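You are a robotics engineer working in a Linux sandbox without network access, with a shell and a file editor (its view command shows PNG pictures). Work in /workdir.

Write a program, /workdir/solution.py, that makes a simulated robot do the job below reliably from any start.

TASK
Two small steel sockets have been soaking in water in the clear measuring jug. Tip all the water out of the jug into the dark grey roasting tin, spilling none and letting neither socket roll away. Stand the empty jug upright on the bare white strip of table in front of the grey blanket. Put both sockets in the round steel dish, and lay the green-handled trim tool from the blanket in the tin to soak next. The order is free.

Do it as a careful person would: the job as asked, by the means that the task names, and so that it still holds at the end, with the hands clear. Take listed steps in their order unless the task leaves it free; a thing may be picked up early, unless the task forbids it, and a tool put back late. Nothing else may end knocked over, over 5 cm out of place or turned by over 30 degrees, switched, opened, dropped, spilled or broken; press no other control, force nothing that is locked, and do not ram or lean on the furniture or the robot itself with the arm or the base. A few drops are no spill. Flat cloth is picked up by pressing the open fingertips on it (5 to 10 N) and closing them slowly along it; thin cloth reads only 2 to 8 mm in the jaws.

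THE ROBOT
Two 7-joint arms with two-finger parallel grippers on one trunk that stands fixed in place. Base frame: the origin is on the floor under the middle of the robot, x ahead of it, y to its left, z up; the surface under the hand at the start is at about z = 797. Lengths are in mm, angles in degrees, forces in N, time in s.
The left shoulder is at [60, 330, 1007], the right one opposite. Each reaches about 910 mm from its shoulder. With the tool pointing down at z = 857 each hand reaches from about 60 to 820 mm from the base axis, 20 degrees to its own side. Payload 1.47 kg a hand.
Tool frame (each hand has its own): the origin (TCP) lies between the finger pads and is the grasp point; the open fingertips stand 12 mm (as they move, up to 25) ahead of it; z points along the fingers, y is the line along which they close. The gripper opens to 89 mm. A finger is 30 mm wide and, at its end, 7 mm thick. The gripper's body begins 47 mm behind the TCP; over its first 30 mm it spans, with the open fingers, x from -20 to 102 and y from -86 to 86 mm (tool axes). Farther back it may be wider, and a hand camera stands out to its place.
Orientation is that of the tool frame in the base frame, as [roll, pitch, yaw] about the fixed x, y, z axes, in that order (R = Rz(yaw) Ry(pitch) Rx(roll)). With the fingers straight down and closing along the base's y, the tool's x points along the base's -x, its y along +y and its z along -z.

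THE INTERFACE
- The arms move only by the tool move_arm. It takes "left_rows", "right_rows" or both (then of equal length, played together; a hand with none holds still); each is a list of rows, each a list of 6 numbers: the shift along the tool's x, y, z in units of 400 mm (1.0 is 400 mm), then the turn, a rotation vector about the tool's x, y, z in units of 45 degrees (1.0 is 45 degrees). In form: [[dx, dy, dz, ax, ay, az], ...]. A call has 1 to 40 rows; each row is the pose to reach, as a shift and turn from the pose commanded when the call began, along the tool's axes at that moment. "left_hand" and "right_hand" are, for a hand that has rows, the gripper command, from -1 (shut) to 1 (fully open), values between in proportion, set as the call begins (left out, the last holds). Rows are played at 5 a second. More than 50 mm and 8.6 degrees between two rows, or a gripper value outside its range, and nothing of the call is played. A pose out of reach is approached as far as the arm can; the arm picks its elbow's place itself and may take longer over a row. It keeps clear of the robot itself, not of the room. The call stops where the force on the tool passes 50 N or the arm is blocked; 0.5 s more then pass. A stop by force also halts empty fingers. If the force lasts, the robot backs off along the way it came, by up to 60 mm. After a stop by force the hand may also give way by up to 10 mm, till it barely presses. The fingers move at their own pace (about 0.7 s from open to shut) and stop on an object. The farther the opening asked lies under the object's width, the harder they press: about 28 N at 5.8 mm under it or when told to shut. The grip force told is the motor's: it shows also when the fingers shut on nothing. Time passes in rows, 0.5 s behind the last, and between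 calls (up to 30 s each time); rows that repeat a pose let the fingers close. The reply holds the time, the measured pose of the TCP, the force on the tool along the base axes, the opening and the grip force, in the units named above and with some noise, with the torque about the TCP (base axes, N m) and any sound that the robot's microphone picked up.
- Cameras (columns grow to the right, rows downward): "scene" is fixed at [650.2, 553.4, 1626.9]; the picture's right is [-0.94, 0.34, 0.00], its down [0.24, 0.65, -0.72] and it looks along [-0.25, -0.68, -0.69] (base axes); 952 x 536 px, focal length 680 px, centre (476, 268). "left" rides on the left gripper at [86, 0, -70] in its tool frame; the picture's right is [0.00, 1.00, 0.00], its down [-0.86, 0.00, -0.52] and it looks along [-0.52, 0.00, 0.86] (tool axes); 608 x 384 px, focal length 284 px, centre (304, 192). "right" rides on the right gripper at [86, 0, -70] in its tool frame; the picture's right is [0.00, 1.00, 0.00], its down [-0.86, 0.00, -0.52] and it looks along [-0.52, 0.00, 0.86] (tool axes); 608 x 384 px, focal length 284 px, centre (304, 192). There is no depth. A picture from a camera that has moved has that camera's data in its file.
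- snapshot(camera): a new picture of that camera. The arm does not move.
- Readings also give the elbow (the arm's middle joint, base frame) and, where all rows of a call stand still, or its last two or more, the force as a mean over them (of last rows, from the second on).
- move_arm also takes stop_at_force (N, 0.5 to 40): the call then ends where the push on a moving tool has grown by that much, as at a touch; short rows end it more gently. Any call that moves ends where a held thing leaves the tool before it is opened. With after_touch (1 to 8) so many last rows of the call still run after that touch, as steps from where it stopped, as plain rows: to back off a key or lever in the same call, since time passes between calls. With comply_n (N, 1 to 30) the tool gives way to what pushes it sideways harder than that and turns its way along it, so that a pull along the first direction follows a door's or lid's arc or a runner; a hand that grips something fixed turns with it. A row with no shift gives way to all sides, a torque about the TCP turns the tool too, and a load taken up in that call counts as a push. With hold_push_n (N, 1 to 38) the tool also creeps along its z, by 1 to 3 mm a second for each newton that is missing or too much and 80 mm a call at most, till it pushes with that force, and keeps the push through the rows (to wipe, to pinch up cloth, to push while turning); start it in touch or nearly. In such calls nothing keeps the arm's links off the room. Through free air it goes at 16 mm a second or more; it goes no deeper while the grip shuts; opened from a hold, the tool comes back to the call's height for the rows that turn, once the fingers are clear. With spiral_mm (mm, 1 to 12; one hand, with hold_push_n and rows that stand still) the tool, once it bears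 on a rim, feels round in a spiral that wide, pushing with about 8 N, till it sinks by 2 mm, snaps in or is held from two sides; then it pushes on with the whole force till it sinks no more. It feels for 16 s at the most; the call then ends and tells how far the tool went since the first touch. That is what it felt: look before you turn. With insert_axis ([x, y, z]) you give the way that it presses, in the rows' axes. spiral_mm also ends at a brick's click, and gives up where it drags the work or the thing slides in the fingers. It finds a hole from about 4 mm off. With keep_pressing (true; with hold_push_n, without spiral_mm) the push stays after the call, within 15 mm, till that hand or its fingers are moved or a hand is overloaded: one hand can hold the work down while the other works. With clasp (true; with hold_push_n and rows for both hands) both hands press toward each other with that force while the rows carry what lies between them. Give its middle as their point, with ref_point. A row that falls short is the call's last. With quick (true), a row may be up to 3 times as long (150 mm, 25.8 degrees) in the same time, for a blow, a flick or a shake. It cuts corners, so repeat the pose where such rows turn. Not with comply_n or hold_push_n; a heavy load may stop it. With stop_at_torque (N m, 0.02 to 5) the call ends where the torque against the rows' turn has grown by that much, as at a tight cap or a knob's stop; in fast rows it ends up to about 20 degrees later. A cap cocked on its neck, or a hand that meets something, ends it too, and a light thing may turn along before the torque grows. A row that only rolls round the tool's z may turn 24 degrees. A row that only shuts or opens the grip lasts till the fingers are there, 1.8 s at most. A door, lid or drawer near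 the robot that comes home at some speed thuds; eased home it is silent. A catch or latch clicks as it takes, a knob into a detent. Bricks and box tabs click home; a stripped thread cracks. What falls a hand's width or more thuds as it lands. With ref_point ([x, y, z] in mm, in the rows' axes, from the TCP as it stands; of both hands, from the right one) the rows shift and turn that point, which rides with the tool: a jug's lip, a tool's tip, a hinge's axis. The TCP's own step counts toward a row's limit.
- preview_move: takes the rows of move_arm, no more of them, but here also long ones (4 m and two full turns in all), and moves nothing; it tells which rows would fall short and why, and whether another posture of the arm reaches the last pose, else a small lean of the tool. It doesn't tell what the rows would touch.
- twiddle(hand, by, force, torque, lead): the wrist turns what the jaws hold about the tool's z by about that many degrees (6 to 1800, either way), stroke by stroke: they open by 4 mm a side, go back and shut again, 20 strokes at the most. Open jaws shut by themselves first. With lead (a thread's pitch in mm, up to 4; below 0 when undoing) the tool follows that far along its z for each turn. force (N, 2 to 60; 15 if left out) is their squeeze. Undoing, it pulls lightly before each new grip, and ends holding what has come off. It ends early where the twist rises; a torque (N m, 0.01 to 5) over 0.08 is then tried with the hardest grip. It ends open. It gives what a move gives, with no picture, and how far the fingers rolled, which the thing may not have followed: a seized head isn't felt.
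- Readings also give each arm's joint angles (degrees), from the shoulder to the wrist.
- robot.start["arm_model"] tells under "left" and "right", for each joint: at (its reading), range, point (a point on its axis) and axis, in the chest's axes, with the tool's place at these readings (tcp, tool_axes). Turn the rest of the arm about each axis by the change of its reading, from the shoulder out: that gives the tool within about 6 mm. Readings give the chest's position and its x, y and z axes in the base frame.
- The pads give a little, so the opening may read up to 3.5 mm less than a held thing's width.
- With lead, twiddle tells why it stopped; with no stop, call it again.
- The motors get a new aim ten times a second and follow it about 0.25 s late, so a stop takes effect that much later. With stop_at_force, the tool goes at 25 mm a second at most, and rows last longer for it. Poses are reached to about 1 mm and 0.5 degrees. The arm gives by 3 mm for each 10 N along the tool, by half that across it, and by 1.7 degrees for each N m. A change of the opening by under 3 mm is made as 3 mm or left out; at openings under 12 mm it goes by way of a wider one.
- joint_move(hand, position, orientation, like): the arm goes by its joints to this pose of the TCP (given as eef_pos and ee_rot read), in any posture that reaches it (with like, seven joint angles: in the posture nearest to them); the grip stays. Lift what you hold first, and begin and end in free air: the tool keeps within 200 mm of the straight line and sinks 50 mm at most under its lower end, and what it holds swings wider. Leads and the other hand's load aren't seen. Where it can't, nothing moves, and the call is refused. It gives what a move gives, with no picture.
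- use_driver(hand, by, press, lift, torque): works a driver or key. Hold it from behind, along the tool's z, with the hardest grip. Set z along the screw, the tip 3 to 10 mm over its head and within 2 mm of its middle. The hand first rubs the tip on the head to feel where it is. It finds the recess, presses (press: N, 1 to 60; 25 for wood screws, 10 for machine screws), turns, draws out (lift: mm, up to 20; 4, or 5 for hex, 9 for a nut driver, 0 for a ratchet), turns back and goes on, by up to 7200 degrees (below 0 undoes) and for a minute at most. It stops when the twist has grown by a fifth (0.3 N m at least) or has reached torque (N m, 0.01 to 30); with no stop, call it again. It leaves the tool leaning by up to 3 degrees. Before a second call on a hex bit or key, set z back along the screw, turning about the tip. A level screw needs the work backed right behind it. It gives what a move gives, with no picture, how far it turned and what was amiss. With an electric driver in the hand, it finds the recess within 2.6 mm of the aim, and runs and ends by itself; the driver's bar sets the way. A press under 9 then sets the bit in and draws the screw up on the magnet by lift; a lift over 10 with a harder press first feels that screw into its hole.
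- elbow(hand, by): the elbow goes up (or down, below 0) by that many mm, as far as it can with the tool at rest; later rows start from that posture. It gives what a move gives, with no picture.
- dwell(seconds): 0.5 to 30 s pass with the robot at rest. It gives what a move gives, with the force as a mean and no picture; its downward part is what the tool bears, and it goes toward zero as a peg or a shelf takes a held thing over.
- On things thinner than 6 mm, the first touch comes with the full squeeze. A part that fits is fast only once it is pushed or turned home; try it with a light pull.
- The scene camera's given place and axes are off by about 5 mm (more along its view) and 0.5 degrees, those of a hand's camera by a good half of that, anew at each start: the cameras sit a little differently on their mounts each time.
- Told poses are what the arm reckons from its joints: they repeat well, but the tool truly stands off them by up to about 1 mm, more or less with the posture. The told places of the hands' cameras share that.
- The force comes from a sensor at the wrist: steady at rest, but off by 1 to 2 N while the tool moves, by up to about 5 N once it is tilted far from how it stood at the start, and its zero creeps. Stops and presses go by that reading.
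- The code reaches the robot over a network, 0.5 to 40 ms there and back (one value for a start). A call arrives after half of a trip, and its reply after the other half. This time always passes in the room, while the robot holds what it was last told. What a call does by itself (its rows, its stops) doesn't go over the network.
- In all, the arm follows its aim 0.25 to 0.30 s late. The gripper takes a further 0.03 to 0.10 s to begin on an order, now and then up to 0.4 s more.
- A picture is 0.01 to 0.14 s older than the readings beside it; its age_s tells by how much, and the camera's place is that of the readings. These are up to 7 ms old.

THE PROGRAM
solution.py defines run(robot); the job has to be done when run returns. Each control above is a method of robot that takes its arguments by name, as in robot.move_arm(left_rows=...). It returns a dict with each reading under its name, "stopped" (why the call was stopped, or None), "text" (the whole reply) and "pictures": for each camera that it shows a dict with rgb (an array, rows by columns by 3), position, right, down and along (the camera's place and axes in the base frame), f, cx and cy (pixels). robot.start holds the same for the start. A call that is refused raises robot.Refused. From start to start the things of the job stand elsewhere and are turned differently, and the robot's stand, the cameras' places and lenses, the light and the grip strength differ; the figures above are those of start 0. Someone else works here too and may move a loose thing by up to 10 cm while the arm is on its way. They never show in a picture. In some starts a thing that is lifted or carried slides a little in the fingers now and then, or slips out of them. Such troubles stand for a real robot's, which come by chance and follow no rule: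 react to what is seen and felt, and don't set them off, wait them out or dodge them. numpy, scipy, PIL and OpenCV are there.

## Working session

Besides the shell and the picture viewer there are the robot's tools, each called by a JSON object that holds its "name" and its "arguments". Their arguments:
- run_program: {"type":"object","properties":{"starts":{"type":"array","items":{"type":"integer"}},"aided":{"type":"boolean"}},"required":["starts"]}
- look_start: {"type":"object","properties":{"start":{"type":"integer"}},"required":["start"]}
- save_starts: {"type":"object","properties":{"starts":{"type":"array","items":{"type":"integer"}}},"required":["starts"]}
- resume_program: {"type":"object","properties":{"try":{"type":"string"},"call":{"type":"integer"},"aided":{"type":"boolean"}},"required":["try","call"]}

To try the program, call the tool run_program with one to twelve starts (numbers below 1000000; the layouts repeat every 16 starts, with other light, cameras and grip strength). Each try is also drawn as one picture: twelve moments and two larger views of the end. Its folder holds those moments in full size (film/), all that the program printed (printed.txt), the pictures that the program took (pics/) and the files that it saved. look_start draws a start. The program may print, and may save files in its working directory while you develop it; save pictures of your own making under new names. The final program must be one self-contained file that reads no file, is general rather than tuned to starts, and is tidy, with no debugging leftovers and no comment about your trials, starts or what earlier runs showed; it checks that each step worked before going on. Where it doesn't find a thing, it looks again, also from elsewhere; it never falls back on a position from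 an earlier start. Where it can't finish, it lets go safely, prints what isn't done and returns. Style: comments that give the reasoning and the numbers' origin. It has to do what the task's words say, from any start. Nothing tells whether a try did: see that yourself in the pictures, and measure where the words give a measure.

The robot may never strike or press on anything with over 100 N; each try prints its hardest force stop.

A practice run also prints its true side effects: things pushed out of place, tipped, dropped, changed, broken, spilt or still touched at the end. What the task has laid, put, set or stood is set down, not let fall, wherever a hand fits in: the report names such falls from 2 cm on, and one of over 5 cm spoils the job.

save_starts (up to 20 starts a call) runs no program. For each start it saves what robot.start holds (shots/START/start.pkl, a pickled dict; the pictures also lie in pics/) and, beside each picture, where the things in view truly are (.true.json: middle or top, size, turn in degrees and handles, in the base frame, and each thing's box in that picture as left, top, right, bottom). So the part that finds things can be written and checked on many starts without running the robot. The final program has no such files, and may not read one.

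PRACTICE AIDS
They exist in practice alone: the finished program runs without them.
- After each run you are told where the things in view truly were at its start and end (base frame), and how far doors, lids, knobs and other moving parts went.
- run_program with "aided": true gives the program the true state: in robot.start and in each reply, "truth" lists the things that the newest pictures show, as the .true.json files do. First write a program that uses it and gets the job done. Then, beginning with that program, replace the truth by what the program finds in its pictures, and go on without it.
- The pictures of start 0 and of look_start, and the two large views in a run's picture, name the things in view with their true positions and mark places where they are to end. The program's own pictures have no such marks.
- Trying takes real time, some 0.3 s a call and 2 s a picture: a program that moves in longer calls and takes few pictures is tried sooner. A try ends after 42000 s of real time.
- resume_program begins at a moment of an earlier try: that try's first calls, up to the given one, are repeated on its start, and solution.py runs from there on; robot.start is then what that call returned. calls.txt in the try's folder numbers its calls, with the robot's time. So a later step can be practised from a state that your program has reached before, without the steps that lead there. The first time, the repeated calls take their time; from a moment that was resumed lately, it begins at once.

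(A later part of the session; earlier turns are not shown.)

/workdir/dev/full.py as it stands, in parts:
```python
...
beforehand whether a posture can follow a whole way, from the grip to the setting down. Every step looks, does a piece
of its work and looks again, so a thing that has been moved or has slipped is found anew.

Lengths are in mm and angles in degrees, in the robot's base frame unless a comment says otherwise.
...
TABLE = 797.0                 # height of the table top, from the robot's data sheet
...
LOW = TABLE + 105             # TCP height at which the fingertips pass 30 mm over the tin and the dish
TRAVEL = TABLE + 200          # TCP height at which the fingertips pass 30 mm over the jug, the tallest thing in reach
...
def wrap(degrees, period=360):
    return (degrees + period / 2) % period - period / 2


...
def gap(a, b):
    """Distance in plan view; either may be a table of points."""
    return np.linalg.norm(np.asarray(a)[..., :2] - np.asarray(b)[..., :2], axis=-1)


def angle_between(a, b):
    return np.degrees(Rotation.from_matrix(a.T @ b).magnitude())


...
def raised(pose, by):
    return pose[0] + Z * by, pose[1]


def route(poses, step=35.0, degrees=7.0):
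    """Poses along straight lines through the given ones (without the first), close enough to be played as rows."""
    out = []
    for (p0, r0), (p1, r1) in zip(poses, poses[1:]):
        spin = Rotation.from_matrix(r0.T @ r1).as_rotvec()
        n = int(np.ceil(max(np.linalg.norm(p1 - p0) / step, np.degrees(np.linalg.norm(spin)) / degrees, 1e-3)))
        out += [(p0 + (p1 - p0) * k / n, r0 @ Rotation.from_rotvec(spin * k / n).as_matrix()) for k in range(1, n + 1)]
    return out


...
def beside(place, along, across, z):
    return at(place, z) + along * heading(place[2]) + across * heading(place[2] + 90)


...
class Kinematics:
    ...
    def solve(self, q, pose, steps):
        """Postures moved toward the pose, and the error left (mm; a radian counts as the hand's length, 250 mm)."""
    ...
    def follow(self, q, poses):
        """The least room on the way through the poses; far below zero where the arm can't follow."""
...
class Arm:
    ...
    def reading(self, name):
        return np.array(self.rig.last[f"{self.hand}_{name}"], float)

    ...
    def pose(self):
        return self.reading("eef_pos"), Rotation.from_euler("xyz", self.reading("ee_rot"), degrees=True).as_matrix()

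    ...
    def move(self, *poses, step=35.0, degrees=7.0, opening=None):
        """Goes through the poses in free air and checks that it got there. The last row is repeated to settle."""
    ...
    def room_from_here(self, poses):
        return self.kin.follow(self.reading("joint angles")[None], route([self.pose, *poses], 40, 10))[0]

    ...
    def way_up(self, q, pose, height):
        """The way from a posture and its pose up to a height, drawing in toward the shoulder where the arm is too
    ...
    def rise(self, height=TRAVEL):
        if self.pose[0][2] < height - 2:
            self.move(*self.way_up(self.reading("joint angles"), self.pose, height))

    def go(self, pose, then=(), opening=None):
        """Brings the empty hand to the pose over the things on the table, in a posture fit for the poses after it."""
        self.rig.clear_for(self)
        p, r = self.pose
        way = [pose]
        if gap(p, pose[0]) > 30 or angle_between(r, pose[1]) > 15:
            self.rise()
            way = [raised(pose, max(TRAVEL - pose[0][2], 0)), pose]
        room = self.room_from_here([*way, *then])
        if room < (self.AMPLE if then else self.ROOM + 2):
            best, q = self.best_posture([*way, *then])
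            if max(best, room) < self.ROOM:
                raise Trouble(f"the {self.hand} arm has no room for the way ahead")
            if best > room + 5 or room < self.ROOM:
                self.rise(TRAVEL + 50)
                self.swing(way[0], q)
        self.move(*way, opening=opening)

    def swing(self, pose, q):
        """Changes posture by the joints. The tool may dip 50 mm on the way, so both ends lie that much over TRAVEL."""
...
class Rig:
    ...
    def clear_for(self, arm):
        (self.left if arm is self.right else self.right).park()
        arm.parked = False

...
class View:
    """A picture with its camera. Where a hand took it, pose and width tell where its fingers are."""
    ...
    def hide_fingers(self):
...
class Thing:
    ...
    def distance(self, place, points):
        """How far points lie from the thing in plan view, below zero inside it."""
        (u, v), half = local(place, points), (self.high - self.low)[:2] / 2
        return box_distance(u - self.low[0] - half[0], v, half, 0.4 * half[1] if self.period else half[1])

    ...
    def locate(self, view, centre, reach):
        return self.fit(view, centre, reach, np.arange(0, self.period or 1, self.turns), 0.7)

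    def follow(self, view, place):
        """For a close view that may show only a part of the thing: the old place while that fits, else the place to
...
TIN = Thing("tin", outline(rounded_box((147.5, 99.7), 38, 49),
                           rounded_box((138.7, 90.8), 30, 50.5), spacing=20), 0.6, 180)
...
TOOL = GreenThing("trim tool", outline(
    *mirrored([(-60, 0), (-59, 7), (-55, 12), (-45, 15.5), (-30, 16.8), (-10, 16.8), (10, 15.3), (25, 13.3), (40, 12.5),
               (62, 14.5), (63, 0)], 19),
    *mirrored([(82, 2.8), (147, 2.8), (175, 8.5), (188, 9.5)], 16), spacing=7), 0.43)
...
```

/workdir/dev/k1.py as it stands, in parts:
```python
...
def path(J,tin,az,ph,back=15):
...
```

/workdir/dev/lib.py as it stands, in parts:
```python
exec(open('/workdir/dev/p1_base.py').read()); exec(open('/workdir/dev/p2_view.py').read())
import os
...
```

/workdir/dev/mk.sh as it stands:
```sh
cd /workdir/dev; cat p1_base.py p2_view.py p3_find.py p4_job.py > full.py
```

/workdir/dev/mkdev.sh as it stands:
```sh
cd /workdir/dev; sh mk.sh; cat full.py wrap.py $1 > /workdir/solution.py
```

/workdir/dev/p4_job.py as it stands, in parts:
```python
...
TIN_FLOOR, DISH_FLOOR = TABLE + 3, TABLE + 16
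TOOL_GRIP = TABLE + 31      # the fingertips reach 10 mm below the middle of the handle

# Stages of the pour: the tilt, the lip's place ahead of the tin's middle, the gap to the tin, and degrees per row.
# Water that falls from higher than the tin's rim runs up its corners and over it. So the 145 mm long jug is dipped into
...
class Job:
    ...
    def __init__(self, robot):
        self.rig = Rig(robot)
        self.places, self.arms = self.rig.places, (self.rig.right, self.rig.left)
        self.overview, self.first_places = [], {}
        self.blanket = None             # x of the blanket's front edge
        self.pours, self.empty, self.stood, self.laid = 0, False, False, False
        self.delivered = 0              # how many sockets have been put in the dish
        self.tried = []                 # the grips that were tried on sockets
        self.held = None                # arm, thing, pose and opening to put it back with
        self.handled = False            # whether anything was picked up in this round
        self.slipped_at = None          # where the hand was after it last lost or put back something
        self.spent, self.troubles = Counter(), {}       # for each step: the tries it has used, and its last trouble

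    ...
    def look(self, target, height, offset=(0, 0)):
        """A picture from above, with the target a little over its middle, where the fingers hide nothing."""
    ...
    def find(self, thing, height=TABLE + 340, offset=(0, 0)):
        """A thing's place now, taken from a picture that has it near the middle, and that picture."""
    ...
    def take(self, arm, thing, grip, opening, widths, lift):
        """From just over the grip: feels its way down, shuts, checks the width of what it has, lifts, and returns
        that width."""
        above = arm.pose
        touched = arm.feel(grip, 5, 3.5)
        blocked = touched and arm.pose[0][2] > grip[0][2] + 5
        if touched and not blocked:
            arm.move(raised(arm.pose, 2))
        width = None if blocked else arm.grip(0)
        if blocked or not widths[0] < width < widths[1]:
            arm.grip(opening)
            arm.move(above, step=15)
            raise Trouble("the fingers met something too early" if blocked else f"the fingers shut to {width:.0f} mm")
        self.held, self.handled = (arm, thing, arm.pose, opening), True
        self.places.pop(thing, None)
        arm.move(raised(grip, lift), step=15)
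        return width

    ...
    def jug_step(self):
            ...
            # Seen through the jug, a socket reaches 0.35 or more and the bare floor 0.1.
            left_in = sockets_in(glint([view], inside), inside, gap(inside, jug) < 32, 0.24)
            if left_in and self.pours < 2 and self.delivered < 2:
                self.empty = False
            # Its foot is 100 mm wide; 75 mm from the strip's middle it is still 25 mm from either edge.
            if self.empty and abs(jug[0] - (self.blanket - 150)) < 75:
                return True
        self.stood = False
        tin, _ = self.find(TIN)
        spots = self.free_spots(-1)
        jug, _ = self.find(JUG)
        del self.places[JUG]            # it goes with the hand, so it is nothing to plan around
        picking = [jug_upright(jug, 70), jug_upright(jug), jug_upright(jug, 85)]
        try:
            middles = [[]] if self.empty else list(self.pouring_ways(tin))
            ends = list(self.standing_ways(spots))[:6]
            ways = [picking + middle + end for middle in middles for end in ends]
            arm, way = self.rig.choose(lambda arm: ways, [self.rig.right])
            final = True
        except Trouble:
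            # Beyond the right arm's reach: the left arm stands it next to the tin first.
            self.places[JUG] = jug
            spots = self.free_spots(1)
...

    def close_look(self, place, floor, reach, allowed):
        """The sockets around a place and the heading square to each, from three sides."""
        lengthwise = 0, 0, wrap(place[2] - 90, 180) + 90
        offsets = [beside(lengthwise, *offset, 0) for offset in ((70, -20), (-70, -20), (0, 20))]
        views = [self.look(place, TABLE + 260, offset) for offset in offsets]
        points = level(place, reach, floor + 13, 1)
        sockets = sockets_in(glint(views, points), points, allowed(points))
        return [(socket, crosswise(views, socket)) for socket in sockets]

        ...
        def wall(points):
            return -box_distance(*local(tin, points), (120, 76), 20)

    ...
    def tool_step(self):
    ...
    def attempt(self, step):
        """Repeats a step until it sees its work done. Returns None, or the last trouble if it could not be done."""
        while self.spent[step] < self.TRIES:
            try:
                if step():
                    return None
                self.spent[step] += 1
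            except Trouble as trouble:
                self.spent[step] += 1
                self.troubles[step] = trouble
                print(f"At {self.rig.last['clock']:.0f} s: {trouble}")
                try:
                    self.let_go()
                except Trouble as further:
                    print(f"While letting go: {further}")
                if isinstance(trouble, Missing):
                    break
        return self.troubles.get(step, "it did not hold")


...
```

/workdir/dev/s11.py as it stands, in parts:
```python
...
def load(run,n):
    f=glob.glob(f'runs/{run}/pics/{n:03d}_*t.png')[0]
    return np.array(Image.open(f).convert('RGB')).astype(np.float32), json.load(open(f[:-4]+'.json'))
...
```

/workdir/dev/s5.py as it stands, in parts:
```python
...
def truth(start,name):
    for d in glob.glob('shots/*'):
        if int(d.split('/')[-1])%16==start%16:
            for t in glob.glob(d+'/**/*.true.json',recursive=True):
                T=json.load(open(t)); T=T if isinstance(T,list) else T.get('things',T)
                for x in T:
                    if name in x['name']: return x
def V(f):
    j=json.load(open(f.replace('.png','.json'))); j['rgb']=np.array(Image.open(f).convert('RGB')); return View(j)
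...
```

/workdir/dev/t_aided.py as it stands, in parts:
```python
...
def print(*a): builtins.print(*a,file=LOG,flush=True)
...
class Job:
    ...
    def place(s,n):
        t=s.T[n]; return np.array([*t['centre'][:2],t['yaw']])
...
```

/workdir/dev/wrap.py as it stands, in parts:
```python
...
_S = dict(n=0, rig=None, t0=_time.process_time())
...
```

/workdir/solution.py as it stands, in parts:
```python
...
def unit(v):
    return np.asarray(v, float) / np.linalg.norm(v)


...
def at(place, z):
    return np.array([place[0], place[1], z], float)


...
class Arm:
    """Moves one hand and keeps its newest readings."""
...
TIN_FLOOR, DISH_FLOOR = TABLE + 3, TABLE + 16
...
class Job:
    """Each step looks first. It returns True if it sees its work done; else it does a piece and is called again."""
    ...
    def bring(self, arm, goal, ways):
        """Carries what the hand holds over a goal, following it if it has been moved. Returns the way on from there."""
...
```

View /workdir/dev/a.png

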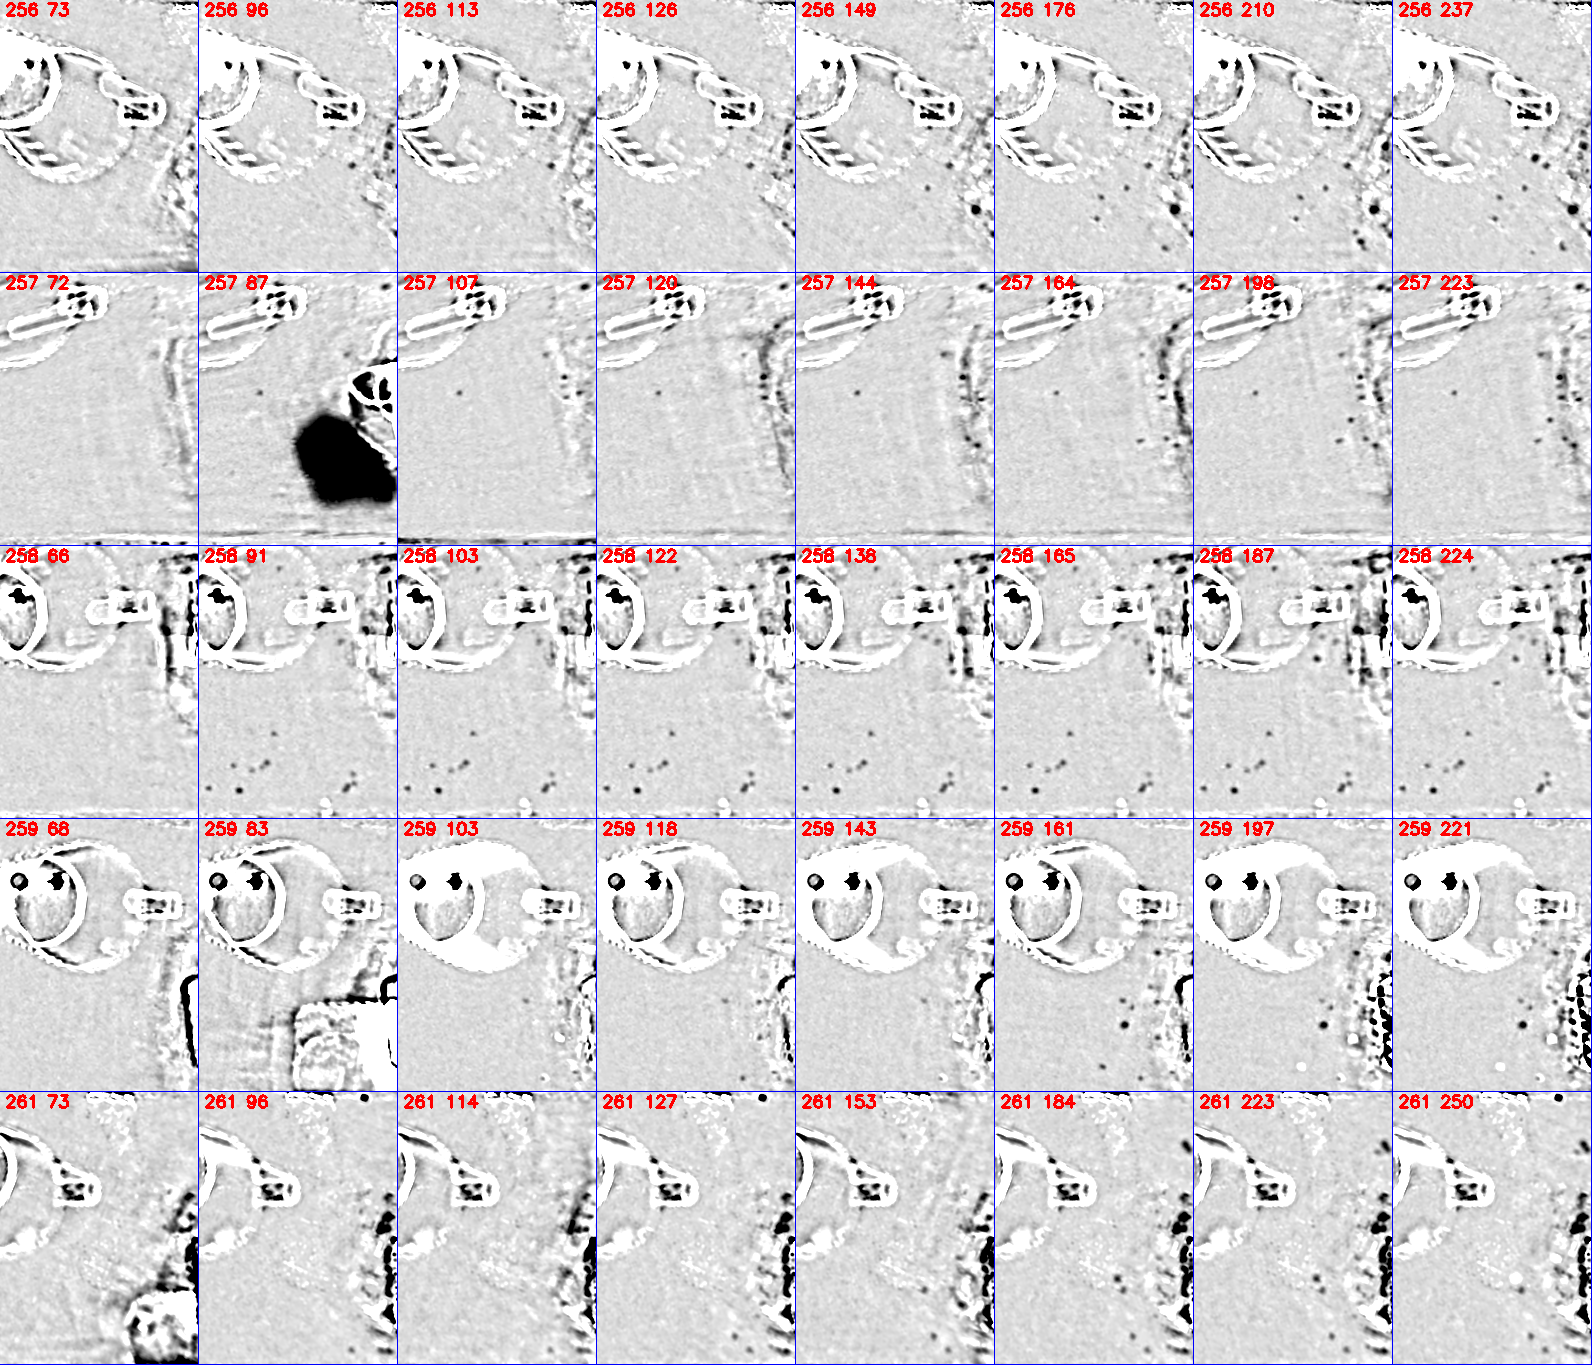

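```bash
cd /workdir; cp dev/p1_base.py dev/p1_base_025.py; cp dev/p4_job.py dev/p4_job_025.py; python3 - <<'E'
def sub(p,*pairs):
    s=open(p).read()
    for a,b in pairs:
        assert s.count(a)==1,(s.count(a),a)
        s=s.replace(a,b)
    open(p,'w').write(s)
sub('dev/p1_base.py',
('''of its work and looks again, so a thing that has been moved or has slipped is found anew.
''','''of its work and looks again, so a thing that has been moved or has slipped is found anew. Water that sloshes in the
shallow tin throws out a drop now and then, so no time is spent on needless stops or on looking at a thing twice.
'''),
('''        n = int(np.ceil(max(np.linalg.norm(p1 - p0) / step, np.degrees(np.linalg.norm(spin)) / degrees, 1e-3)))
''','''        n = int(np.ceil(max(np.linalg.norm(p1 - p0) / step, np.degrees(np.linalg.norm(spin)) / degrees) - 1e-6))
'''),
('''        self.rig.clear_for(self)
        p, r = self.pose
        way = [pose]
        if gap(p, pose[0]) > 30 or angle_between(r, pose[1]) > 15:
            self.rise()
            way = [raised(pose, max(TRAVEL - pose[0][2], 0)), pose]
        room = self.room_from_here([*way, *then])
        if room < (self.AMPLE if then else self.ROOM + 2):
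''','''        self.rig.clear_for(self)
        far = gap(self.pose[0], pose[0]) > 30 or angle_between(self.pose[1], pose[1]) > 15
        if far and self.pose[0][2] < LOW:
            self.rise()         # down there the fingers may have no room to open
        q, up = self.reading("joint angles"), [self.pose]
        if far and self.pose[0][2] < TRAVEL - 2:
            up = self.way_up(q, self.pose, TRAVEL)
            q = self.kin.solve(q[None], up[-1], 20)[0][0]
        way = [raised(pose, max(TRAVEL - pose[0][2], 0)), pose] if far else [pose]
        room = self.kin.follow(q[None], route([up[-1], *way, *then], 40, 10))[0]
        if room < (self.AMPLE if then else self.ROOM + 2):
'''),
('''                self.swing(way[0], q)
        self.move(*way, opening=opening)
''','''                self.swing(way[0], q)
                up = []
        self.move(*up, *way, step=45, degrees=8, opening=opening)       # a row may be 50 mm and 8.6 degrees long
'''))
sub('dev/p4_job.py',
('''        self.handled = False            # whether anything was picked up in this round
''','''        self.handled = False            # whether anything was picked up in this round
        self.checked = set()            # the steps that were seen done since anything was last picked up
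'''),
('''        self.held, self.handled = (arm, thing, arm.pose, opening), True
''','''        self.held, self.handled, self.checked = (arm, thing, arm.pose, opening), True, set()
'''),
('''    def close_look(self, place, floor, reach, allowed):
        """The sockets around a place and the heading square to each, from three sides."""
        lengthwise = 0, 0, wrap(place[2] - 90, 180) + 90
        offsets = [beside(lengthwise, *offset, 0) for offset in ((70, -20), (-70, -20), (0, 20))]
        views = [self.look(place, TABLE + 260, offset) for offset in offsets]
''','''    def close_look(self, place, floor, reach, allowed, first=None):
        """The sockets around a place and the heading square to each, from three sides. The first view may be given."""
        lengthwise = 0, 0, wrap(place[2] - 90, 180) + 90
        views = [first or self.look(place, CLOSE, (-20, 0))]
        views += [self.look(place, CLOSE, beside(lengthwise, along, -20, 0)) for along in (70, -70)]
'''),
('''        tin, _ = self.find(TIN)
        # Once the trim tool lies in the tin, its steel would be taken for sockets.
        found = [] if self.laid else self.close_look(tin, TIN_FLOOR, 160, lambda points: wall(points) > 8)
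''','''        tin, view = self.find(TIN, CLOSE, (-20, 0))
        # Once the trim tool lies in the tin, its steel would be taken for sockets.
        found = [] if self.laid else self.close_look(tin, TIN_FLOOR, 160, lambda points: wall(points) > 8, view)
'''),
('''TOOL_GRIP = TABLE + 31      # the fingertips reach 10 mm below the middle of the handle
''','''TOOL_GRIP = TABLE + 31      # the fingertips reach 10 mm below the middle of the handle
CLOSE = TABLE + 260         # camera height from which the tin just fits in the picture, at about 1 mm a pixel
'''),
('''        tin, _ = self.find(TIN)
        tool, _ = self.find(TOOL)
        ends = np.array([beside(tool, along, 0, 0) for along in (TOOL.low[0], TOOL.high[0])])
        self.laid = TIN.distance(tin, ends).max() < -14         # both ends are inside the rim, which is 9 mm wide
        if self.laid:
            return True
''','''        tool, view = self.find(TOOL)
        ends = np.array([beside(tool, along, 0, 0) for along in (TOOL.low[0], TOOL.high[0])])
        # If it lies in the tin, the same picture shows the tin's rim, which is 9 mm wide, around both its ends.
        around, fit = TIN.locate(view, ends.mean(0), 50)
        self.laid = fit > TIN.enough and TIN.distance(around, ends).max() < -14
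        if self.laid:
            return True
        # The tin is looked at once more on the way there, so its last place will do unless something went wrong.
        tin = self.places[TIN] if TIN in self.places and not self.spent[self.tool_step] else self.find(TIN)[0]
'''),
('''        while self.spent[step] < self.TRIES:
            try:
                if step():
                    return None
                self.spent[step] += 1
''','''        while step not in self.checked and self.spent[step] < self.TRIES:
            try:
                if step():
                    self.checked.add(step)
                else:
                    self.spent[step] += 1
'''),
('''        return self.troubles.get(step, "it did not hold")
''','''        return None if step in self.checked else self.troubles.get(step, "it did not hold")
'''))
E
sh dev/mk.sh; awk 'length>120' dev/full.py; python3 -m py_compile dev/full.py; head -30 dev/s5.py; ls runs/020_start246 runs/014_start177 | tr '\n' ' ' | cut -c1-2500; cat dev/k7.py | head -40
```

```text
import sys; sys.path.insert(0,'dev')
import json,glob,numpy as np,cv2
from PIL import Image
from scipy import ndimage
exec(open('/workdir/dev/full.py').read().split('# ---------------------------------------------------------------------------------------------- grips')[0])
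def truth(start,name):
    for d in glob.glob('shots/*'):
        if int(d.split('/')[-1])%16==start%16:
            for t in glob.glob(d+'/**/*.true.json',recursive=True):
                T=json.load(open(t)); T=T if isinstance(T,list) else T.get('things',T)
                for x in T:
                    if name in x['name']: return x
def V(f):
    j=json.load(open(f.replace('.png','.json'))); j['rgb']=np.array(Image.open(f).convert('RGB')); return View(j)
out=[]
for r in sorted(glob.glob('runs/014*')+glob.glob('runs/020*')+glob.glob('runs/022*')):
    st=int(r.split('start')[-1]); x=truth(st,'tin'); c=x.get('centre') or x.get('middle')
    fs=[]
    for f in sorted(glob.glob(r+'/pics/*_right.png')):
        e=np.array(json.load(open(f.replace('.png','.json')))['position'])
        if abs(e[2]-1137)<6 and np.hypot(e[0]-c[0],e[1]-c[1])<12: fs.append(f)
    if len(fs)<3: print(r,'few',len(fs)); continue
    A=V(fs[0]); tin,_=TIN.locate(A,c,30); tin[2]=wrap(tin[2]-90,180)+90
    pts=beside(tin,0,0,TABLE)+lattice(-span(160,1),-span(300,1),[0])[:,:,0]@turn(Z,tin[2]-90).T
    a=blur(A.sample(A.light,pts),.7); ok0=(A.sample(A.clear,pts)>.99); ok0&=a>np.percentile(a[ok0],85)-.5
    k=(A.eye[2]-TABLE-50)/(A.eye[2]-TABLE); rim=A.eye+(pts-A.eye)*k; ok0&=TIN.distance(tin,rim)>4
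    u,v=local(tin,rim); ok0&=~((np.abs(box_distance(u,v,(167,44),12))<7)&(np.abs(u)>140))
    ok0=ndimage.binary_erosion(ok0,iterations=4)
    D=[]
    for f in fs[1:7]:
runs/014_start177: calls.txt film.png log.txt printed.txt solution.py w00_survey.pkl w01_survey.pkl w02_survey.pkl w03_find-jug_step.pkl w04_free_spots-jug_step.pkl w05_find-jug_step.pkl w06_confirm-jug_step.pkl w07_bring-pour.pkl w08_find-jug_step.pkl w09_find-socket_step.pkl w100_confirm-tool_step.pkl w101_bring-tool_step.pkl w102_find-tool_step.pkl w103_find-tool_step.pkl w104_find-jug_step.pkl w10_find-next_socket.pkl w11_close_look-next_socket.pkl w12_close_look-next_socket.pkl w13_close_look-next_socket.pkl w14_socket_step.pkl w15_find-socket_step.pkl w16_find-next_socket.pkl w17_close_look-next_socket.pkl w18_close_look-next_socket.pkl w19_close_look-next_socket.pkl w20_socket_step.pkl w21_bring-socket_step.pkl w22_find-socket_step.pkl w23_find-next_socket.pkl w24_close_look-next_socket.pkl w25_close_look-next_socket.pkl w26_close_look-next_socket.pkl w27_close_look-next_socket.pkl w28_close_look-next_socket.pkl w29_close_look-next_socket.pkl w30_socket_step.pkl w31_find-socket_step.pkl w32_find-next_socket.pkl w33_close_look-next_socket.pkl w34_close_look-next_socket.pkl w35_close_look-next_socket.pkl w36_close_look-next_socket.pkl w37_close_look-next_socket.pkl w38_close_look-next_socket.pkl w39_socket_step.pkl w40_find-socket_step.pkl w41_find-next_socket.pkl w42_close_look-next_socket.pkl w43_close_look-next_socket.pkl w44_close_look-next_socket.pkl w45_close_look-next_socket.pkl w46_close_look-next_socket.pkl w47_close_look-next_socket.pkl w48_socket_step.pkl w49_find-socket_step.pkl w50_find-next_socket.pkl w51_close_look-next_socket.pkl w52_close_look-next_socket.pkl w53_close_look-next_socket.pkl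 w54_close_look-next_socket.pkl w55_close_look-next_socket.pkl w56_close_look-next_socket.pkl w57_find-socket_step.pkl w58_find-next_socket.pkl w59_close_look-next_socket.pkl w60_close_look-next_socket.pkl w61_close_look-next_socket.pkl w62_close_look-next_socket.pkl w63_close_look-next_socket.pkl w64_close_look-next_socket.pkl w65_find-jug_step.pkl w66_find-socket_step.pkl w67_find-next_socket.pkl w68_close_look-next_socket.pkl w69_close_look-next_socket.pkl w70_close_look-next_socket.pkl w71_close_look-next_socket.pkl w72_close_look-next_socket.pkl w73_close_look-next_socket.pkl w74_find-socket_step.pkl w75_find-next_socket.pkl w76_close_look-next_socket.pkl w77_close_look-next_socket.pkl w78_close_look-next_socket.pkl w79_close_look-next_socket.pkl w80_close_look-next_socket.pkl w81_close_look-next_socket.pkl w82_find-socket_step.pkl w83_find-next
import sys
from common import load,truth
from data import place
for src in ('final_a.py','full.py'):
    exec(open(src).read()); print(src)
    class Fake:
        Refused=Exception
        def __init__(s,st): s.start=st
    for s in range(16):
        st=load(s); T={'T':truth(s)}
        P={n:place(T,n) for n in ('tin','jug','dish','tool')}
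        P['tool'][:2]-=65*heading(P['tool'][2])[:2]; P['jug'][:2]-=2.5*heading(P['jug'][2])[:2]; P['dish'][2]=0
        j=Job(Fake(st)); j.places.update({TIN:P['tin'],DISH:P['dish'],TOOL:P['tool']}); tin,jug=P['tin'],P['jug']
        j.blanket=T['T']['bare table strip']['top'][0]+152
        spots=[np.array([j.blanket-150,tin[1]-d,90]) for d in (370,345,395,320,420)]
        picking=[jug_upright(jug,70),jug_upright(jug),jug_upright(jug,85)]; ends=list(j.standing_ways(spots))[:6]
        m=next(pouring_ways(tin,0)); a=j.rig.right
        print(s,tin.round(),jug.round(),[round(float(a.best_posture(picking+m+e)[0])) for e in ends[:3]],'pour only',round(float(a.best_posture(m)[0])),flush=True)
```

```bash
cd /workdir; cat > dev/e5.py <<'E'
import sys,pickle,time; sys.path.insert(0,'dev')
exec(open('dev/s5.py').read().split('def V(f)')[0])
def P(f):
    d=pickle.load(open(f,'rb')); v=View(d,d['pose'],d['width']); v.hide_fingers(); return v,d
for r in sorted(glob.glob('runs/014*')+glob.glob('runs/020*')):
    st=int(r.split('start')[-1]); x=truth(st,'tin'); c=np.array(x['centre'][:2]); A=[];B=[]
    for f in sorted(glob.glob(r+'/w*close_look*.pkl'))[:12]:
        v,d=P(f)
        if gap(v.eye,c)<32 and abs(v.eye[2]-1057)<6:
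            t=time.process_time(); p,fit=TIN.locate(v,c,130); t=time.process_time()-t
            A.append(f'{fit:.2f} d{gap(p,c):.1f} (find {gap(d["places"]["tin"],c):.1f}) a{wrap(p[2]-x["yaw"],180):.1f} {t:.1f}s')
    for f in sorted(glob.glob(r+'/w*find-tool_step.pkl')):
        v,d=P(f); tool,ft=TOOL.locate(v,v.eye,130)
        if ft<TOOL.enough or gap(tool,v.eye)>25: continue
        ends=np.array([beside(tool,a,0,0) for a in (TOOL.low[0],TOOL.high[0])]); p,fit=TIN.locate(v,ends.mean(0),50)
        B.append(f'{"in" if gap(tool,c)<90 else "out"} {fit:.2f} {TIN.distance(p,ends).max():.0f}')
    print(st,A[:2],B,flush=True)
E
python3 dev/e5.py
```

```text
176 ['0.87 d0.9 (find 1.2) a0.1 0.9s', '0.87 d1.0 (find 1.1) a0.1 0.8s'] ['out 0.29 -9', 'in 0.85 -33', 'in 0.84 -32']
177 ['0.87 d1.6 (find 1.7) a0.7 0.8s'] ['in 0.83 -35', 'out 0.30 -9']
178 ['0.77 d0.3 (find 0.6) a-0.2 0.8s', '0.77 d0.3 (find 0.2) a-0.5 0.8s'] ['out 0.29 -10', 'in 0.73 -34', 'in 0.72 -34']
180 ['0.82 d0.3 (find 0.9) a-0.5 0.7s', '0.80 d0.4 (find 0.8) a-0.2 0.7s'] ['out 0.32 -8', 'in 0.78 -35', 'in 0.78 -35']
181 ['0.85 d0.6 (find 1.2) a-0.3 0.8s', '0.85 d1.1 (find 1.4) a-0.3 0.8s'] ['out 0.30 -7', 'in 0.85 -35', 'in 0.85 -36']
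182 ['0.88 d0.7 (find 0.9) a0.9 0.8s', '0.89 d1.0 (find 0.9) a0.9 0.8s'] ['out 0.31 -8', 'in 0.83 -36', 'in 0.83 -37']
183 ['0.89 d1.0 (find 1.1) a0.6 0.8s', '0.90 d0.6 (find 0.8) a0.6 0.8s'] ['out 0.30 5', 'in 0.89 -32', 'in 0.89 -33']
184 ['0.91 d0.7 (find 0.4) a0.4 0.8s', '0.90 d0.6 (find 0.8) a0.7 0.8s'] ['out 0.31 -10', 'in 0.86 -33', 'in 0.86 -34']
186 ['0.83 d0.6 (find 0.9) a-0.1 0.8s', '0.83 d0.7 (find 1.1) a-0.1 0.8s'] ['out 0.31 -8', 'in 0.82 -35', 'in 0.83 -35']
188 ['0.86 d0.7 (find 1.1) a-0.1 0.8s', '0.84 d0.7 (find 0.9) a-0.1 0.8s'] ['out 0.30 -18', 'in 0.83 -34', 'in 0.84 -34']
190 ['0.85 d2.8 (find 3.4) a-0.1 0.8s', '0.85 d2.8 (find 3.2) a-0.1 0.8s'] ['out 0.31 -8', 'in 0.87 -36', 'in 0.86 -35']
191 ['0.85 d1.2 (find 1.3) a0.4 0.8s', '0.87 d1.2 (find 1.3) a0.4 0.8s'] ['out 0.30 -8', 'in 0.82 -35', 'in 0.81 -35']
241 [] []
243 [] []
246 [] []
249 [] []
251 [] []
253 [] []
```

```bash
cd /workdir; cat > dev/x_dry.py <<'E'

import os as _os
_start = int(_os.getcwd().split('start')[-1]); _rng = np.random.default_rng(_start)
_D = dict(tin=None, dish=[], job=None, fake=False)
def _pour(self, arm, unloaded, gripped):
    way = self.bring(arm, TIN, self.pouring_ways)
    arm.move(*way[1:4], step=12, degrees=3); arm.move(way[1], step=12, degrees=3)
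    self.empty = True; self.pours = 2; _D['job'] = self; _D['t'] = self.rig.last['clock']
    t = self.places[TIN]; L = (t[0], t[1], wrap(t[2] - 90, 180) + 90)
    a = beside(L, _rng.uniform(20, 100), _rng.uniform(-55, 55), TIN_FLOOR + 13)
    _D['tin'] = [a, a + 30 * unit(at(t, a[2]) - a)]
Job.pour = _pour
def sockets_in(image, points, allowed, *a):
    f = _sys._getframe(1); n, up = f.f_code.co_name, f.f_back.f_code.co_name
    if n == 'jug_step': return []
    if n == 'socket_step': return [0]
    if n == 'sockets_in_dish' or up == 'sockets_in_dish': return list(_D['dish'])
    return list(_D['tin'])
_take, _set, _grip = Job.take, Job.set_down, Arm.grip
def _t(self, arm, thing, *a):
    _D['fake'] = thing is None
    w = _take(self, arm, thing, *a)
    if thing is None: _D['tin'].pop(0)
    return w
def _s(self, arm, pose, opening):
    _set(self, arm, pose, opening)
    if _D['fake']: _D['dish'].append(at(pose[0], DISH_FLOOR + 11))
Job.take, Job.set_down = _t, _s
Arm.grip = lambda self, o: _grip(self, 26 if o == 0 and _D['fake'] else o)
_run = run
def run(robot):
    _run(robot)
    raise SystemError(f"dry rehearsal over; {_S['rig'].last['clock'] - _D['t']:.0f} s after the pour")
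E
sh dev/mkdev.sh x_dry.py; python3 -m py_compile solution.py
```

```text
(no output)
```

{"name": "run_program", "arguments": {"starts": [2001,2003,2006,2012,2013,2015], "aided": true}}

```text
start 2001: the program crashed; ended at 204 s after 93 calls; force stops 0; side effects: none; picture: runs/028_start2001/film.png
truly, at the start (base frame, mm): measuring jug middle [400.0, 155.0, 869.0], turned -90.0 degrees; roasting tin middle [352.0, -292.0, 822.0], turned -81.0 degrees; bare table strip top [325.0, -250.0, 797.0], turned -90.0 degrees; 17 mm socket middle [420.0, 150.0, 815.0], turned -90.0 degrees; steel parts dish middle [590.0, -20.0, 821.0], turned -90.0 degrees; trim clip tool middle [636.0, -202.0, 813.0], turned -90.0 degrees
truly, at the end (base frame, mm): measuring jug middle [328.0, -679.0, 869.0], turned -88.0 degrees; roasting tin middle [352.0, -292.0, 822.0], turned -81.0 degrees; bare table strip top [325.0, -250.0, 797.0], turned -90.0 degrees; 17 mm socket middle [349.0, -653.0, 815.0], turned -83.0 degrees; steel parts dish middle [590.0, -20.0, 821.0], turned -90.0 degrees; trim clip tool middle [350.0, -290.0, 814.0], turned -45.0 degrees; flashlight button middle [641.0, -157.0, 834.0], slid to -0.0 (shut 0.0, open 2.0); flashlight middle [656.0, -148.0, 817.0], turned -58.0 degrees; lockout tail cap middle [723.0, -105.0, 813.0], turned to 0.0 degrees (shut 0.0, open 90.0); 13 mm hex socket middle [707.0, -217.0, 813.0], turned 110.0 degrees; star-drive screw middle [703.0, -262.0, 806.0], turned -152.0 degrees; star-drive screw middle [692.0, -279.0, 806.0], turned -163.0 degrees; rusty hex screw middle [699.0, -289.0, 806.0], turned -172.0 degrees; wire brush middle [725.0, 210.0, 817.0], turned -86.0 degrees; rusty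 hex screw middle [706.0, -298.0, 806.0], turned -171.0 degrees; E6 star socket middle [801.0, -172.0, 809.0], turned 99.0 degrees
truly, parts that move: lockout tail cap turns from 0 (shut) to 90 (open) degrees: 0 at the start, 0 to 0 on the way, 0 at the end; flashlight button slides from 0 (shut) to 2 (open) mm: -0 at the start, -0 to -0 on the way, -0 at the end; pliers handle turns from 0 (shut) to 22 (open) degrees: -0 at the start, -0 to -0 on the way, -0 at the end; near second captive bolt slides from 0 (shut) to 10 (open) mm: -0 at the start, -0 to -0 on the way, -0 at the end; near third captive bolt slides from 0 (shut) to 10 (open) mm: -0 at the start, -0 to -0 on the way, -0 at the end; near left captive bolt slides from 0 (shut) to 10 (open) mm: -0 at the start, -0 to -0 on the way, -0 at the end; swivel drive turns from -10 (shut) to 115 (open) degrees: 0 at the start, 0 to 0 on the way, 0 at the end; far left captive bolt slides from 0 (shut) to 10 (open) mm: -0 at the start, -0 to -0 on the way, -0 at the end
Done: tip the jug out into the tin and stand it on the strip
Done: put both sockets in the dish
Done: lay the trim tool in the tin
Traceback (most recent call last):
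  File "solution.py", line 1256, in run
    raise SystemError(f"dry rehearsal over; {_S['rig'].last['clock'] - _D['t']:.0f} s after the pour")
SystemError: dry rehearsal over; 131 s after the pour

start 2003: the program crashed; ended at 192 s after 91 calls; force stops 0; side effects: none; picture: runs/028_start2003/film.png
truly, at the start (base frame, mm): measuring jug middle [500.0, 205.0, 869.0], turned -90.0 degrees; roasting tin middle [393.0, -92.0, 822.0], turned 97.0 degrees; bare table strip top [425.0, -200.0, 797.0], turned -90.0 degrees; 17 mm socket middle [520.0, 200.0, 815.0], turned -90.0 degrees; steel parts dish middle [690.0, 30.0, 821.0], turned -90.0 degrees; trim clip tool middle [736.0, -152.0, 813.0], turned -90.0 degrees
truly, at the end (base frame, mm): measuring jug middle [428.0, -477.0, 869.0], turned -89.0 degrees; roasting tin middle [393.0, -92.0, 822.0], turned 97.0 degrees; bare table strip top [425.0, -200.0, 797.0], turned -90.0 degrees; 17 mm socket middle [450.0, -451.0, 815.0], turned -94.0 degrees; steel parts dish middle [690.0, 30.0, 821.0], turned -90.0 degrees; trim clip tool middle [394.0, -90.0, 814.0], turned -48.0 degrees; flashlight button middle [741.0, -107.0, 834.0], slid to -0.0 (shut 0.0, open 2.0); flashlight middle [756.0, -98.0, 817.0], turned -58.0 degrees; lockout tail cap middle [823.0, -55.0, 813.0], turned to 0.0 degrees (shut 0.0, open 90.0); 13 mm hex socket middle [807.0, -167.0, 813.0], turned 110.0 degrees; star-drive screw middle [803.0, -212.0, 806.0], turned -152.0 degrees; star-drive screw middle [792.0, -229.0, 806.0], turned -163.0 degrees; rusty hex screw middle [799.0, -239.0, 806.0], turned -172.0 degrees; wire brush middle [825.0, 260.0, 817.0], turned -86.0 degrees; rusty hex screw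 middle [806.0, -248.0, 806.0], turned -171.0 degrees; E6 star socket middle [901.0, -122.0, 809.0], turned 99.0 degrees
truly, parts that move: lockout tail cap turns from 0 (shut) to 90 (open) degrees: 0 at the start, 0 to 0 on the way, 0 at the end; pliers handle turns from 0 (shut) to 22 (open) degrees: -0 at the start, -0 to -0 on the way, -0 at the end; near left captive bolt slides from 0 (shut) to 10 (open) mm: -0 at the start, -0 to -0 on the way, -0 at the end; swivel drive turns from -10 (shut) to 115 (open) degrees: 0 at the start, 0 to 0 on the way, 0 at the end; flashlight button slides from 0 (shut) to 2 (open) mm: -0 at the start, -0 to -0 on the way, -0 at the end
Done: tip the jug out into the tin and stand it on the strip
Done: put both sockets in the dish
Done: lay the trim tool in the tin
Traceback (most recent call last):
  File "solution.py", line 1256, in run
    raise SystemError(f"dry rehearsal over; {_S['rig'].last['clock'] - _D['t']:.0f} s after the pour")
SystemError: dry rehearsal over; 123 s after the pour

start 2006: the program crashed; ended at 212 s after 95 calls; force stops 0; side effects: none; picture: runs/028_start2006/film.png
truly, at the start (base frame, mm): measuring jug middle [450.0, 155.0, 869.0], turned -90.0 degrees; roasting tin middle [314.0, -365.0, 822.0], turned -89.0 degrees; bare table strip top [375.0, -250.0, 797.0], turned -90.0 degrees; 17 mm socket middle [470.0, 150.0, 815.0], turned -90.0 degrees; steel parts dish middle [640.0, -20.0, 821.0], turned -90.0 degrees; trim clip tool middle [686.0, -202.0, 813.0], turned -90.0 degrees
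truly, at the end (base frame, mm): measuring jug middle [378.0, -750.0, 869.0], turned -86.0 degrees; roasting tin middle [314.0, -365.0, 822.0], turned -89.0 degrees; bare table strip top [375.0, -250.0, 797.0], turned -90.0 degrees; 17 mm socket middle [399.0, -723.0, 815.0], turned -90.0 degrees; steel parts dish middle [640.0, -20.0, 821.0], turned -90.0 degrees; trim clip tool middle [314.0, -366.0, 814.0], turned -54.0 degrees; flashlight button middle [691.0, -157.0, 834.0], slid to -0.0 (shut 0.0, open 2.0); flashlight middle [706.0, -148.0, 817.0], turned -58.0 degrees; lockout tail cap middle [773.0, -105.0, 813.0], turned to 0.0 degrees (shut 0.0, open 90.0); 13 mm hex socket middle [757.0, -217.0, 813.0], turned 110.0 degrees; star-drive screw middle [753.0, -262.0, 806.0], turned -152.0 degrees; star-drive screw middle [742.0, -279.0, 806.0], turned -163.0 degrees; rusty hex screw middle [749.0, -289.0, 806.0], turned -172.0 degrees; wire brush middle [775.0, 210.0, 817.0], turned -86.0 degrees; rusty hex screw middle [756.0, -298.0, 806.0], turned -171.0 degrees; E6 star socket middle [851.0, -172.0, 809.0], turned 99.0 degrees
truly, parts that move: lockout tail cap turns from 0 (shut) to 90 (open) degrees: 0 at the start, 0 to 0 on the way, 0 at the end; swivel drive turns from -10 (shut) to 115 (open) degrees: 0 at the start, 0 to 0 on the way, 0 at the end; pliers handle turns from 0 (shut) to 22 (open) degrees: -0 at the start, -0 to -0 on the way, -0 at the end; flashlight button slides from 0 (shut) to 2 (open) mm: -0 at the start, -0 to -0 on the way, -0 at the end; near left captive bolt slides from 0 (shut) to 10 (open) mm: -0 at the start, -0 to -0 on the way, -0 at the end
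Done: tip the jug out into the tin and stand it on the strip
Done: put both sockets in the dish
Done: lay the trim tool in the tin
Traceback (most recent call last):
  File "solution.py", line 1256, in run
    raise SystemError(f"dry rehearsal over; {_S['rig'].last['clock'] - _D['t']:.0f} s after the pour")
SystemError: dry rehearsal over; 140 s after the pour

start 2012: the program crashed; ended at 190 s after 91 calls; force stops 0; side effects: none; picture: runs/028_start2012/film.png
truly, at the start (base frame, mm): measuring jug middle [500.0, 205.0, 869.0], turned -90.0 degrees; roasting tin middle [469.0, -203.0, 822.0], turned 96.0 degrees; bare table strip top [425.0, -200.0, 797.0], turned -90.0 degrees; 17 mm socket middle [520.0, 200.0, 815.0], turned -90.0 degrees; steel parts dish middle [690.0, 30.0, 821.0], turned -90.0 degrees; trim clip tool middle [736.0, -152.0, 813.0], turned -90.0 degrees
truly, at the end (base frame, mm): measuring jug middle [427.0, -587.0, 869.0], turned -93.0 degrees; roasting tin middle [469.0, -203.0, 822.0], turned 96.0 degrees; bare table strip top [425.0, -200.0, 797.0], turned -90.0 degrees; 17 mm socket middle [449.0, -561.0, 815.0], turned -89.0 degrees; steel parts dish middle [690.0, 30.0, 821.0], turned -90.0 degrees; trim clip tool middle [470.0, -204.0, 814.0], turned -50.0 degrees; flashlight button middle [741.0, -107.0, 834.0], slid to -0.0 (shut 0.0, open 2.0); flashlight middle [756.0, -98.0, 817.0], turned -58.0 degrees; lockout tail cap middle [823.0, -55.0, 813.0], turned to 0.0 degrees (shut 0.0, open 90.0); 13 mm hex socket middle [807.0, -167.0, 813.0], turned 110.0 degrees; star-drive screw middle [803.0, -212.0, 806.0], turned -152.0 degrees; star-drive screw middle [792.0, -229.0, 806.0],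 turned -163.0 degrees; rusty hex screw middle [799.0, -239.0, 806.0], turned -172.0 degrees; wire brush middle [825.0, 260.0, 817.0], turned -86.0 degrees; rusty hex screw middle [806.0, -248.0, 806.0], turned -171.0 degrees; E6 star socket middle [901.0, -122.0, 809.0], turned 99.0 degrees
truly, parts that move: lockout tail cap turns from 0 (shut) to 90 (open) degrees: 0 at the start, 0 to 0 on the way, 0 at the end; pliers handle turns from 0 (shut) to 22 (open) degrees: -0 at the start, -0 to -0 on the way, -0 at the end; near left captive bolt slides from 0 (shut) to 10 (open) mm: -0 at the start, -0 to -0 on the way, -0 at the end; near second captive bolt slides from 0 (shut) to 10 (open) mm: -0 at the start, -0 to -0 on the way, -0 at the end; near third captive bolt slides from 0 (shut) to 10 (open) mm: -0 at the start, -0 to -0 on the way, -0 at the end; swivel drive turns from -10 (shut) to 115 (open) degrees: 0 at the start, 0 to 0 on the way, 0 at the end; flashlight button slides from 0 (shut) to 2 (open) mm: -0 at the start, -0 to -0 on the way, -0 at the end
Done: tip the jug out into the tin and stand it on the strip
Done: put both sockets in the dish
Done: lay the trim tool in the tin
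Traceback (most recent call last):
  File "solution.py", line 1256, in run
    raise SystemError(f"dry rehearsal over; {_S['rig'].last['clock'] - _D['t']:.0f} s after the pour")
SystemError: dry rehearsal over; 122 s after the pour

start 2013: the program crashed; ended at 206 s after 98 calls; force stops 0; side effects: none; picture: runs/028_start2013/film.png
truly, at the start (base frame, mm): measuring jug middle [450.0, 155.0, 869.0], turned -90.0 degrees; roasting tin middle [333.0, -175.0, 822.0], turned -92.0 degrees; bare table strip top [375.0, -250.0, 797.0], turned -90.0 degrees; 17 mm socket middle [470.0, 150.0, 815.0], turned -90.0 degrees; steel parts dish middle [608.0, 6.0, 821.0], turned -92.0 degrees; trim clip tool middle [686.0, -202.0, 813.0], turned -90.0 degrees
truly, at the end (base frame, mm): measuring jug middle [377.0, -558.0, 869.0], turned -89.0 degrees; roasting tin middle [333.0, -175.0, 822.0], turned -92.0 degrees; bare table strip top [375.0, -250.0, 797.0], turned -90.0 degrees; 17 mm socket middle [398.0, -533.0, 815.0], turned -99.0 degrees; steel parts dish middle [608.0, 6.0, 821.0], turned -92.0 degrees; trim clip tool middle [332.0, -175.0, 814.0], turned -56.0 degrees; flashlight button middle [691.0, -157.0, 834.0], slid to -0.0 (shut 0.0, open 2.0); flashlight middle [706.0, -148.0, 817.0], turned -58.0 degrees; lockout tail cap middle [773.0, -105.0, 813.0], turned to 0.0 degrees (shut 0.0, open 90.0); 13 mm hex socket middle [757.0, -217.0, 813.0], turned 110.0 degrees; wire brush middle [775.0, 210.0, 817.0], turned -86.0 degrees; star-drive screw middle [753.0, -262.0, 806.0], turned -152.0 degrees; star-drive screw middle [742.0, -279.0, 806.0], turned -163.0 degrees; rusty hex screw middle [749.0, -289.0, 806.0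], turned -172.0 degrees; E6 star socket middle [851.0, -172.0, 809.0], turned 99.0 degrees; rusty hex screw middle [756.0, -298.0, 806.0], turned -171.0 degrees
truly, parts that move: lockout tail cap turns from 0 (shut) to 90 (open) degrees: 0 at the start, 0 to 0 on the way, 0 at the end; near left captive bolt slides from 0 (shut) to 10 (open) mm: -0 at the start, -0 to -0 on the way, -0 at the end; pliers handle turns from 0 (shut) to 22 (open) degrees: -0 at the start, -0 to -0 on the way, -0 at the end; flashlight button slides from 0 (shut) to 2 (open) mm: -0 at the start, -0 to -0 on the way, -0 at the end
Done: tip the jug out into the tin and stand it on the strip
Done: put both sockets in the dish
Done: lay the trim tool in the tin
Traceback (most recent call last):
  File "solution.py", line 1256, in run
    raise SystemError(f"dry rehearsal over; {_S['rig'].last['clock'] - _D['t']:.0f} s after the pour")
SystemError: dry rehearsal over; 138 s after the pour

start 2015: the program crashed; ended at 202 s after 99 calls; force stops 0; side effects: none; picture: runs/028_start2015/film.png
truly, at the start (base frame, mm): measuring jug middle [450.0, 205.0, 869.0], turned -90.0 degrees; roasting tin middle [371.0, -190.0, 822.0], turned -72.0 degrees; bare table strip top [375.0, -200.0, 797.0], turned -90.0 degrees; 17 mm socket middle [470.0, 200.0, 815.0], turned -90.0 degrees; steel parts dish middle [640.0, 30.0, 821.0], turned -90.0 degrees; trim clip tool middle [686.0, -152.0, 813.0], turned -90.0 degrees
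truly, at the end (base frame, mm): measuring jug middle [381.0, -574.0, 869.0], turned -86.0 degrees; roasting tin middle [371.0, -190.0, 822.0], turned -72.0 degrees; bare table strip top [375.0, -200.0, 797.0], turned -90.0 degrees; 17 mm socket middle [403.0, -547.0, 815.0], turned -89.0 degrees; steel parts dish middle [640.0, 30.0, 821.0], turned -90.0 degrees; trim clip tool middle [372.0, -186.0, 814.0], turned -37.0 degrees; flashlight button middle [691.0, -107.0, 834.0], slid to -0.0 (shut 0.0, open 2.0); flashlight middle [706.0, -98.0, 817.0], turned -58.0 degrees; lockout tail cap middle [773.0, -55.0, 813.0], turned to 0.0 degrees (shut 0.0, open 90.0); 13 mm hex socket middle [757.0, -167.0, 813.0], turned 110.0 degrees; star-drive screw middle [753.0, -212.0, 806.0], turned -152.0 degrees; star-drive screw middle [742.0, -229.0, 806.0], turned -163.0 degrees; rusty hex screw middle [749.0, -239.0, 806.0], turned -172.0 degrees; wire brush middle [775.0, 260.0, 817.0], turned -86.0 degrees; rusty hex screw middle [756.0, -248.0, 806.0], turned -171.0 degrees; E6 star socket middle [851.0, -122.0, 809.0], turned 99.0 degrees
truly, parts that move: lockout tail cap turns from 0 (shut) to 90 (open) degrees: 0 at the start, 0 to 0 on the way, 0 at the end; near left captive bolt slides from 0 (shut) to 10 (open) mm: -0 at the start, -0 to -0 on the way, -0 at the end; pliers handle turns from 0 (shut) to 22 (open) degrees: -0 at the start, -0 to -0 on the way, -0 at the end; swivel drive turns from -10 (shut) to 115 (open) degrees: 0 at the start, 0 to 0 on the way, 0 at the end; far left captive bolt slides from 0 (shut) to 10 (open) mm: -0 at the start, -0 to -0 on the way, -0 at the end; flashlight button slides from 0 (shut) to 2 (open) mm: -0 at the start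, -0 to -0 on the way, -0 at the end
Done: tip the jug out into the tin and stand it on the strip
Done: put both sockets in the dish
Done: lay the trim tool in the tin
Traceback (most recent call last):
  File "solution.py", line 1256, in run
    raise SystemError(f"dry rehearsal over; {_S['rig'].last['clock'] - _D['t']:.0f} s after the pour")
SystemError: dry rehearsal over; 132 s after the pour
```

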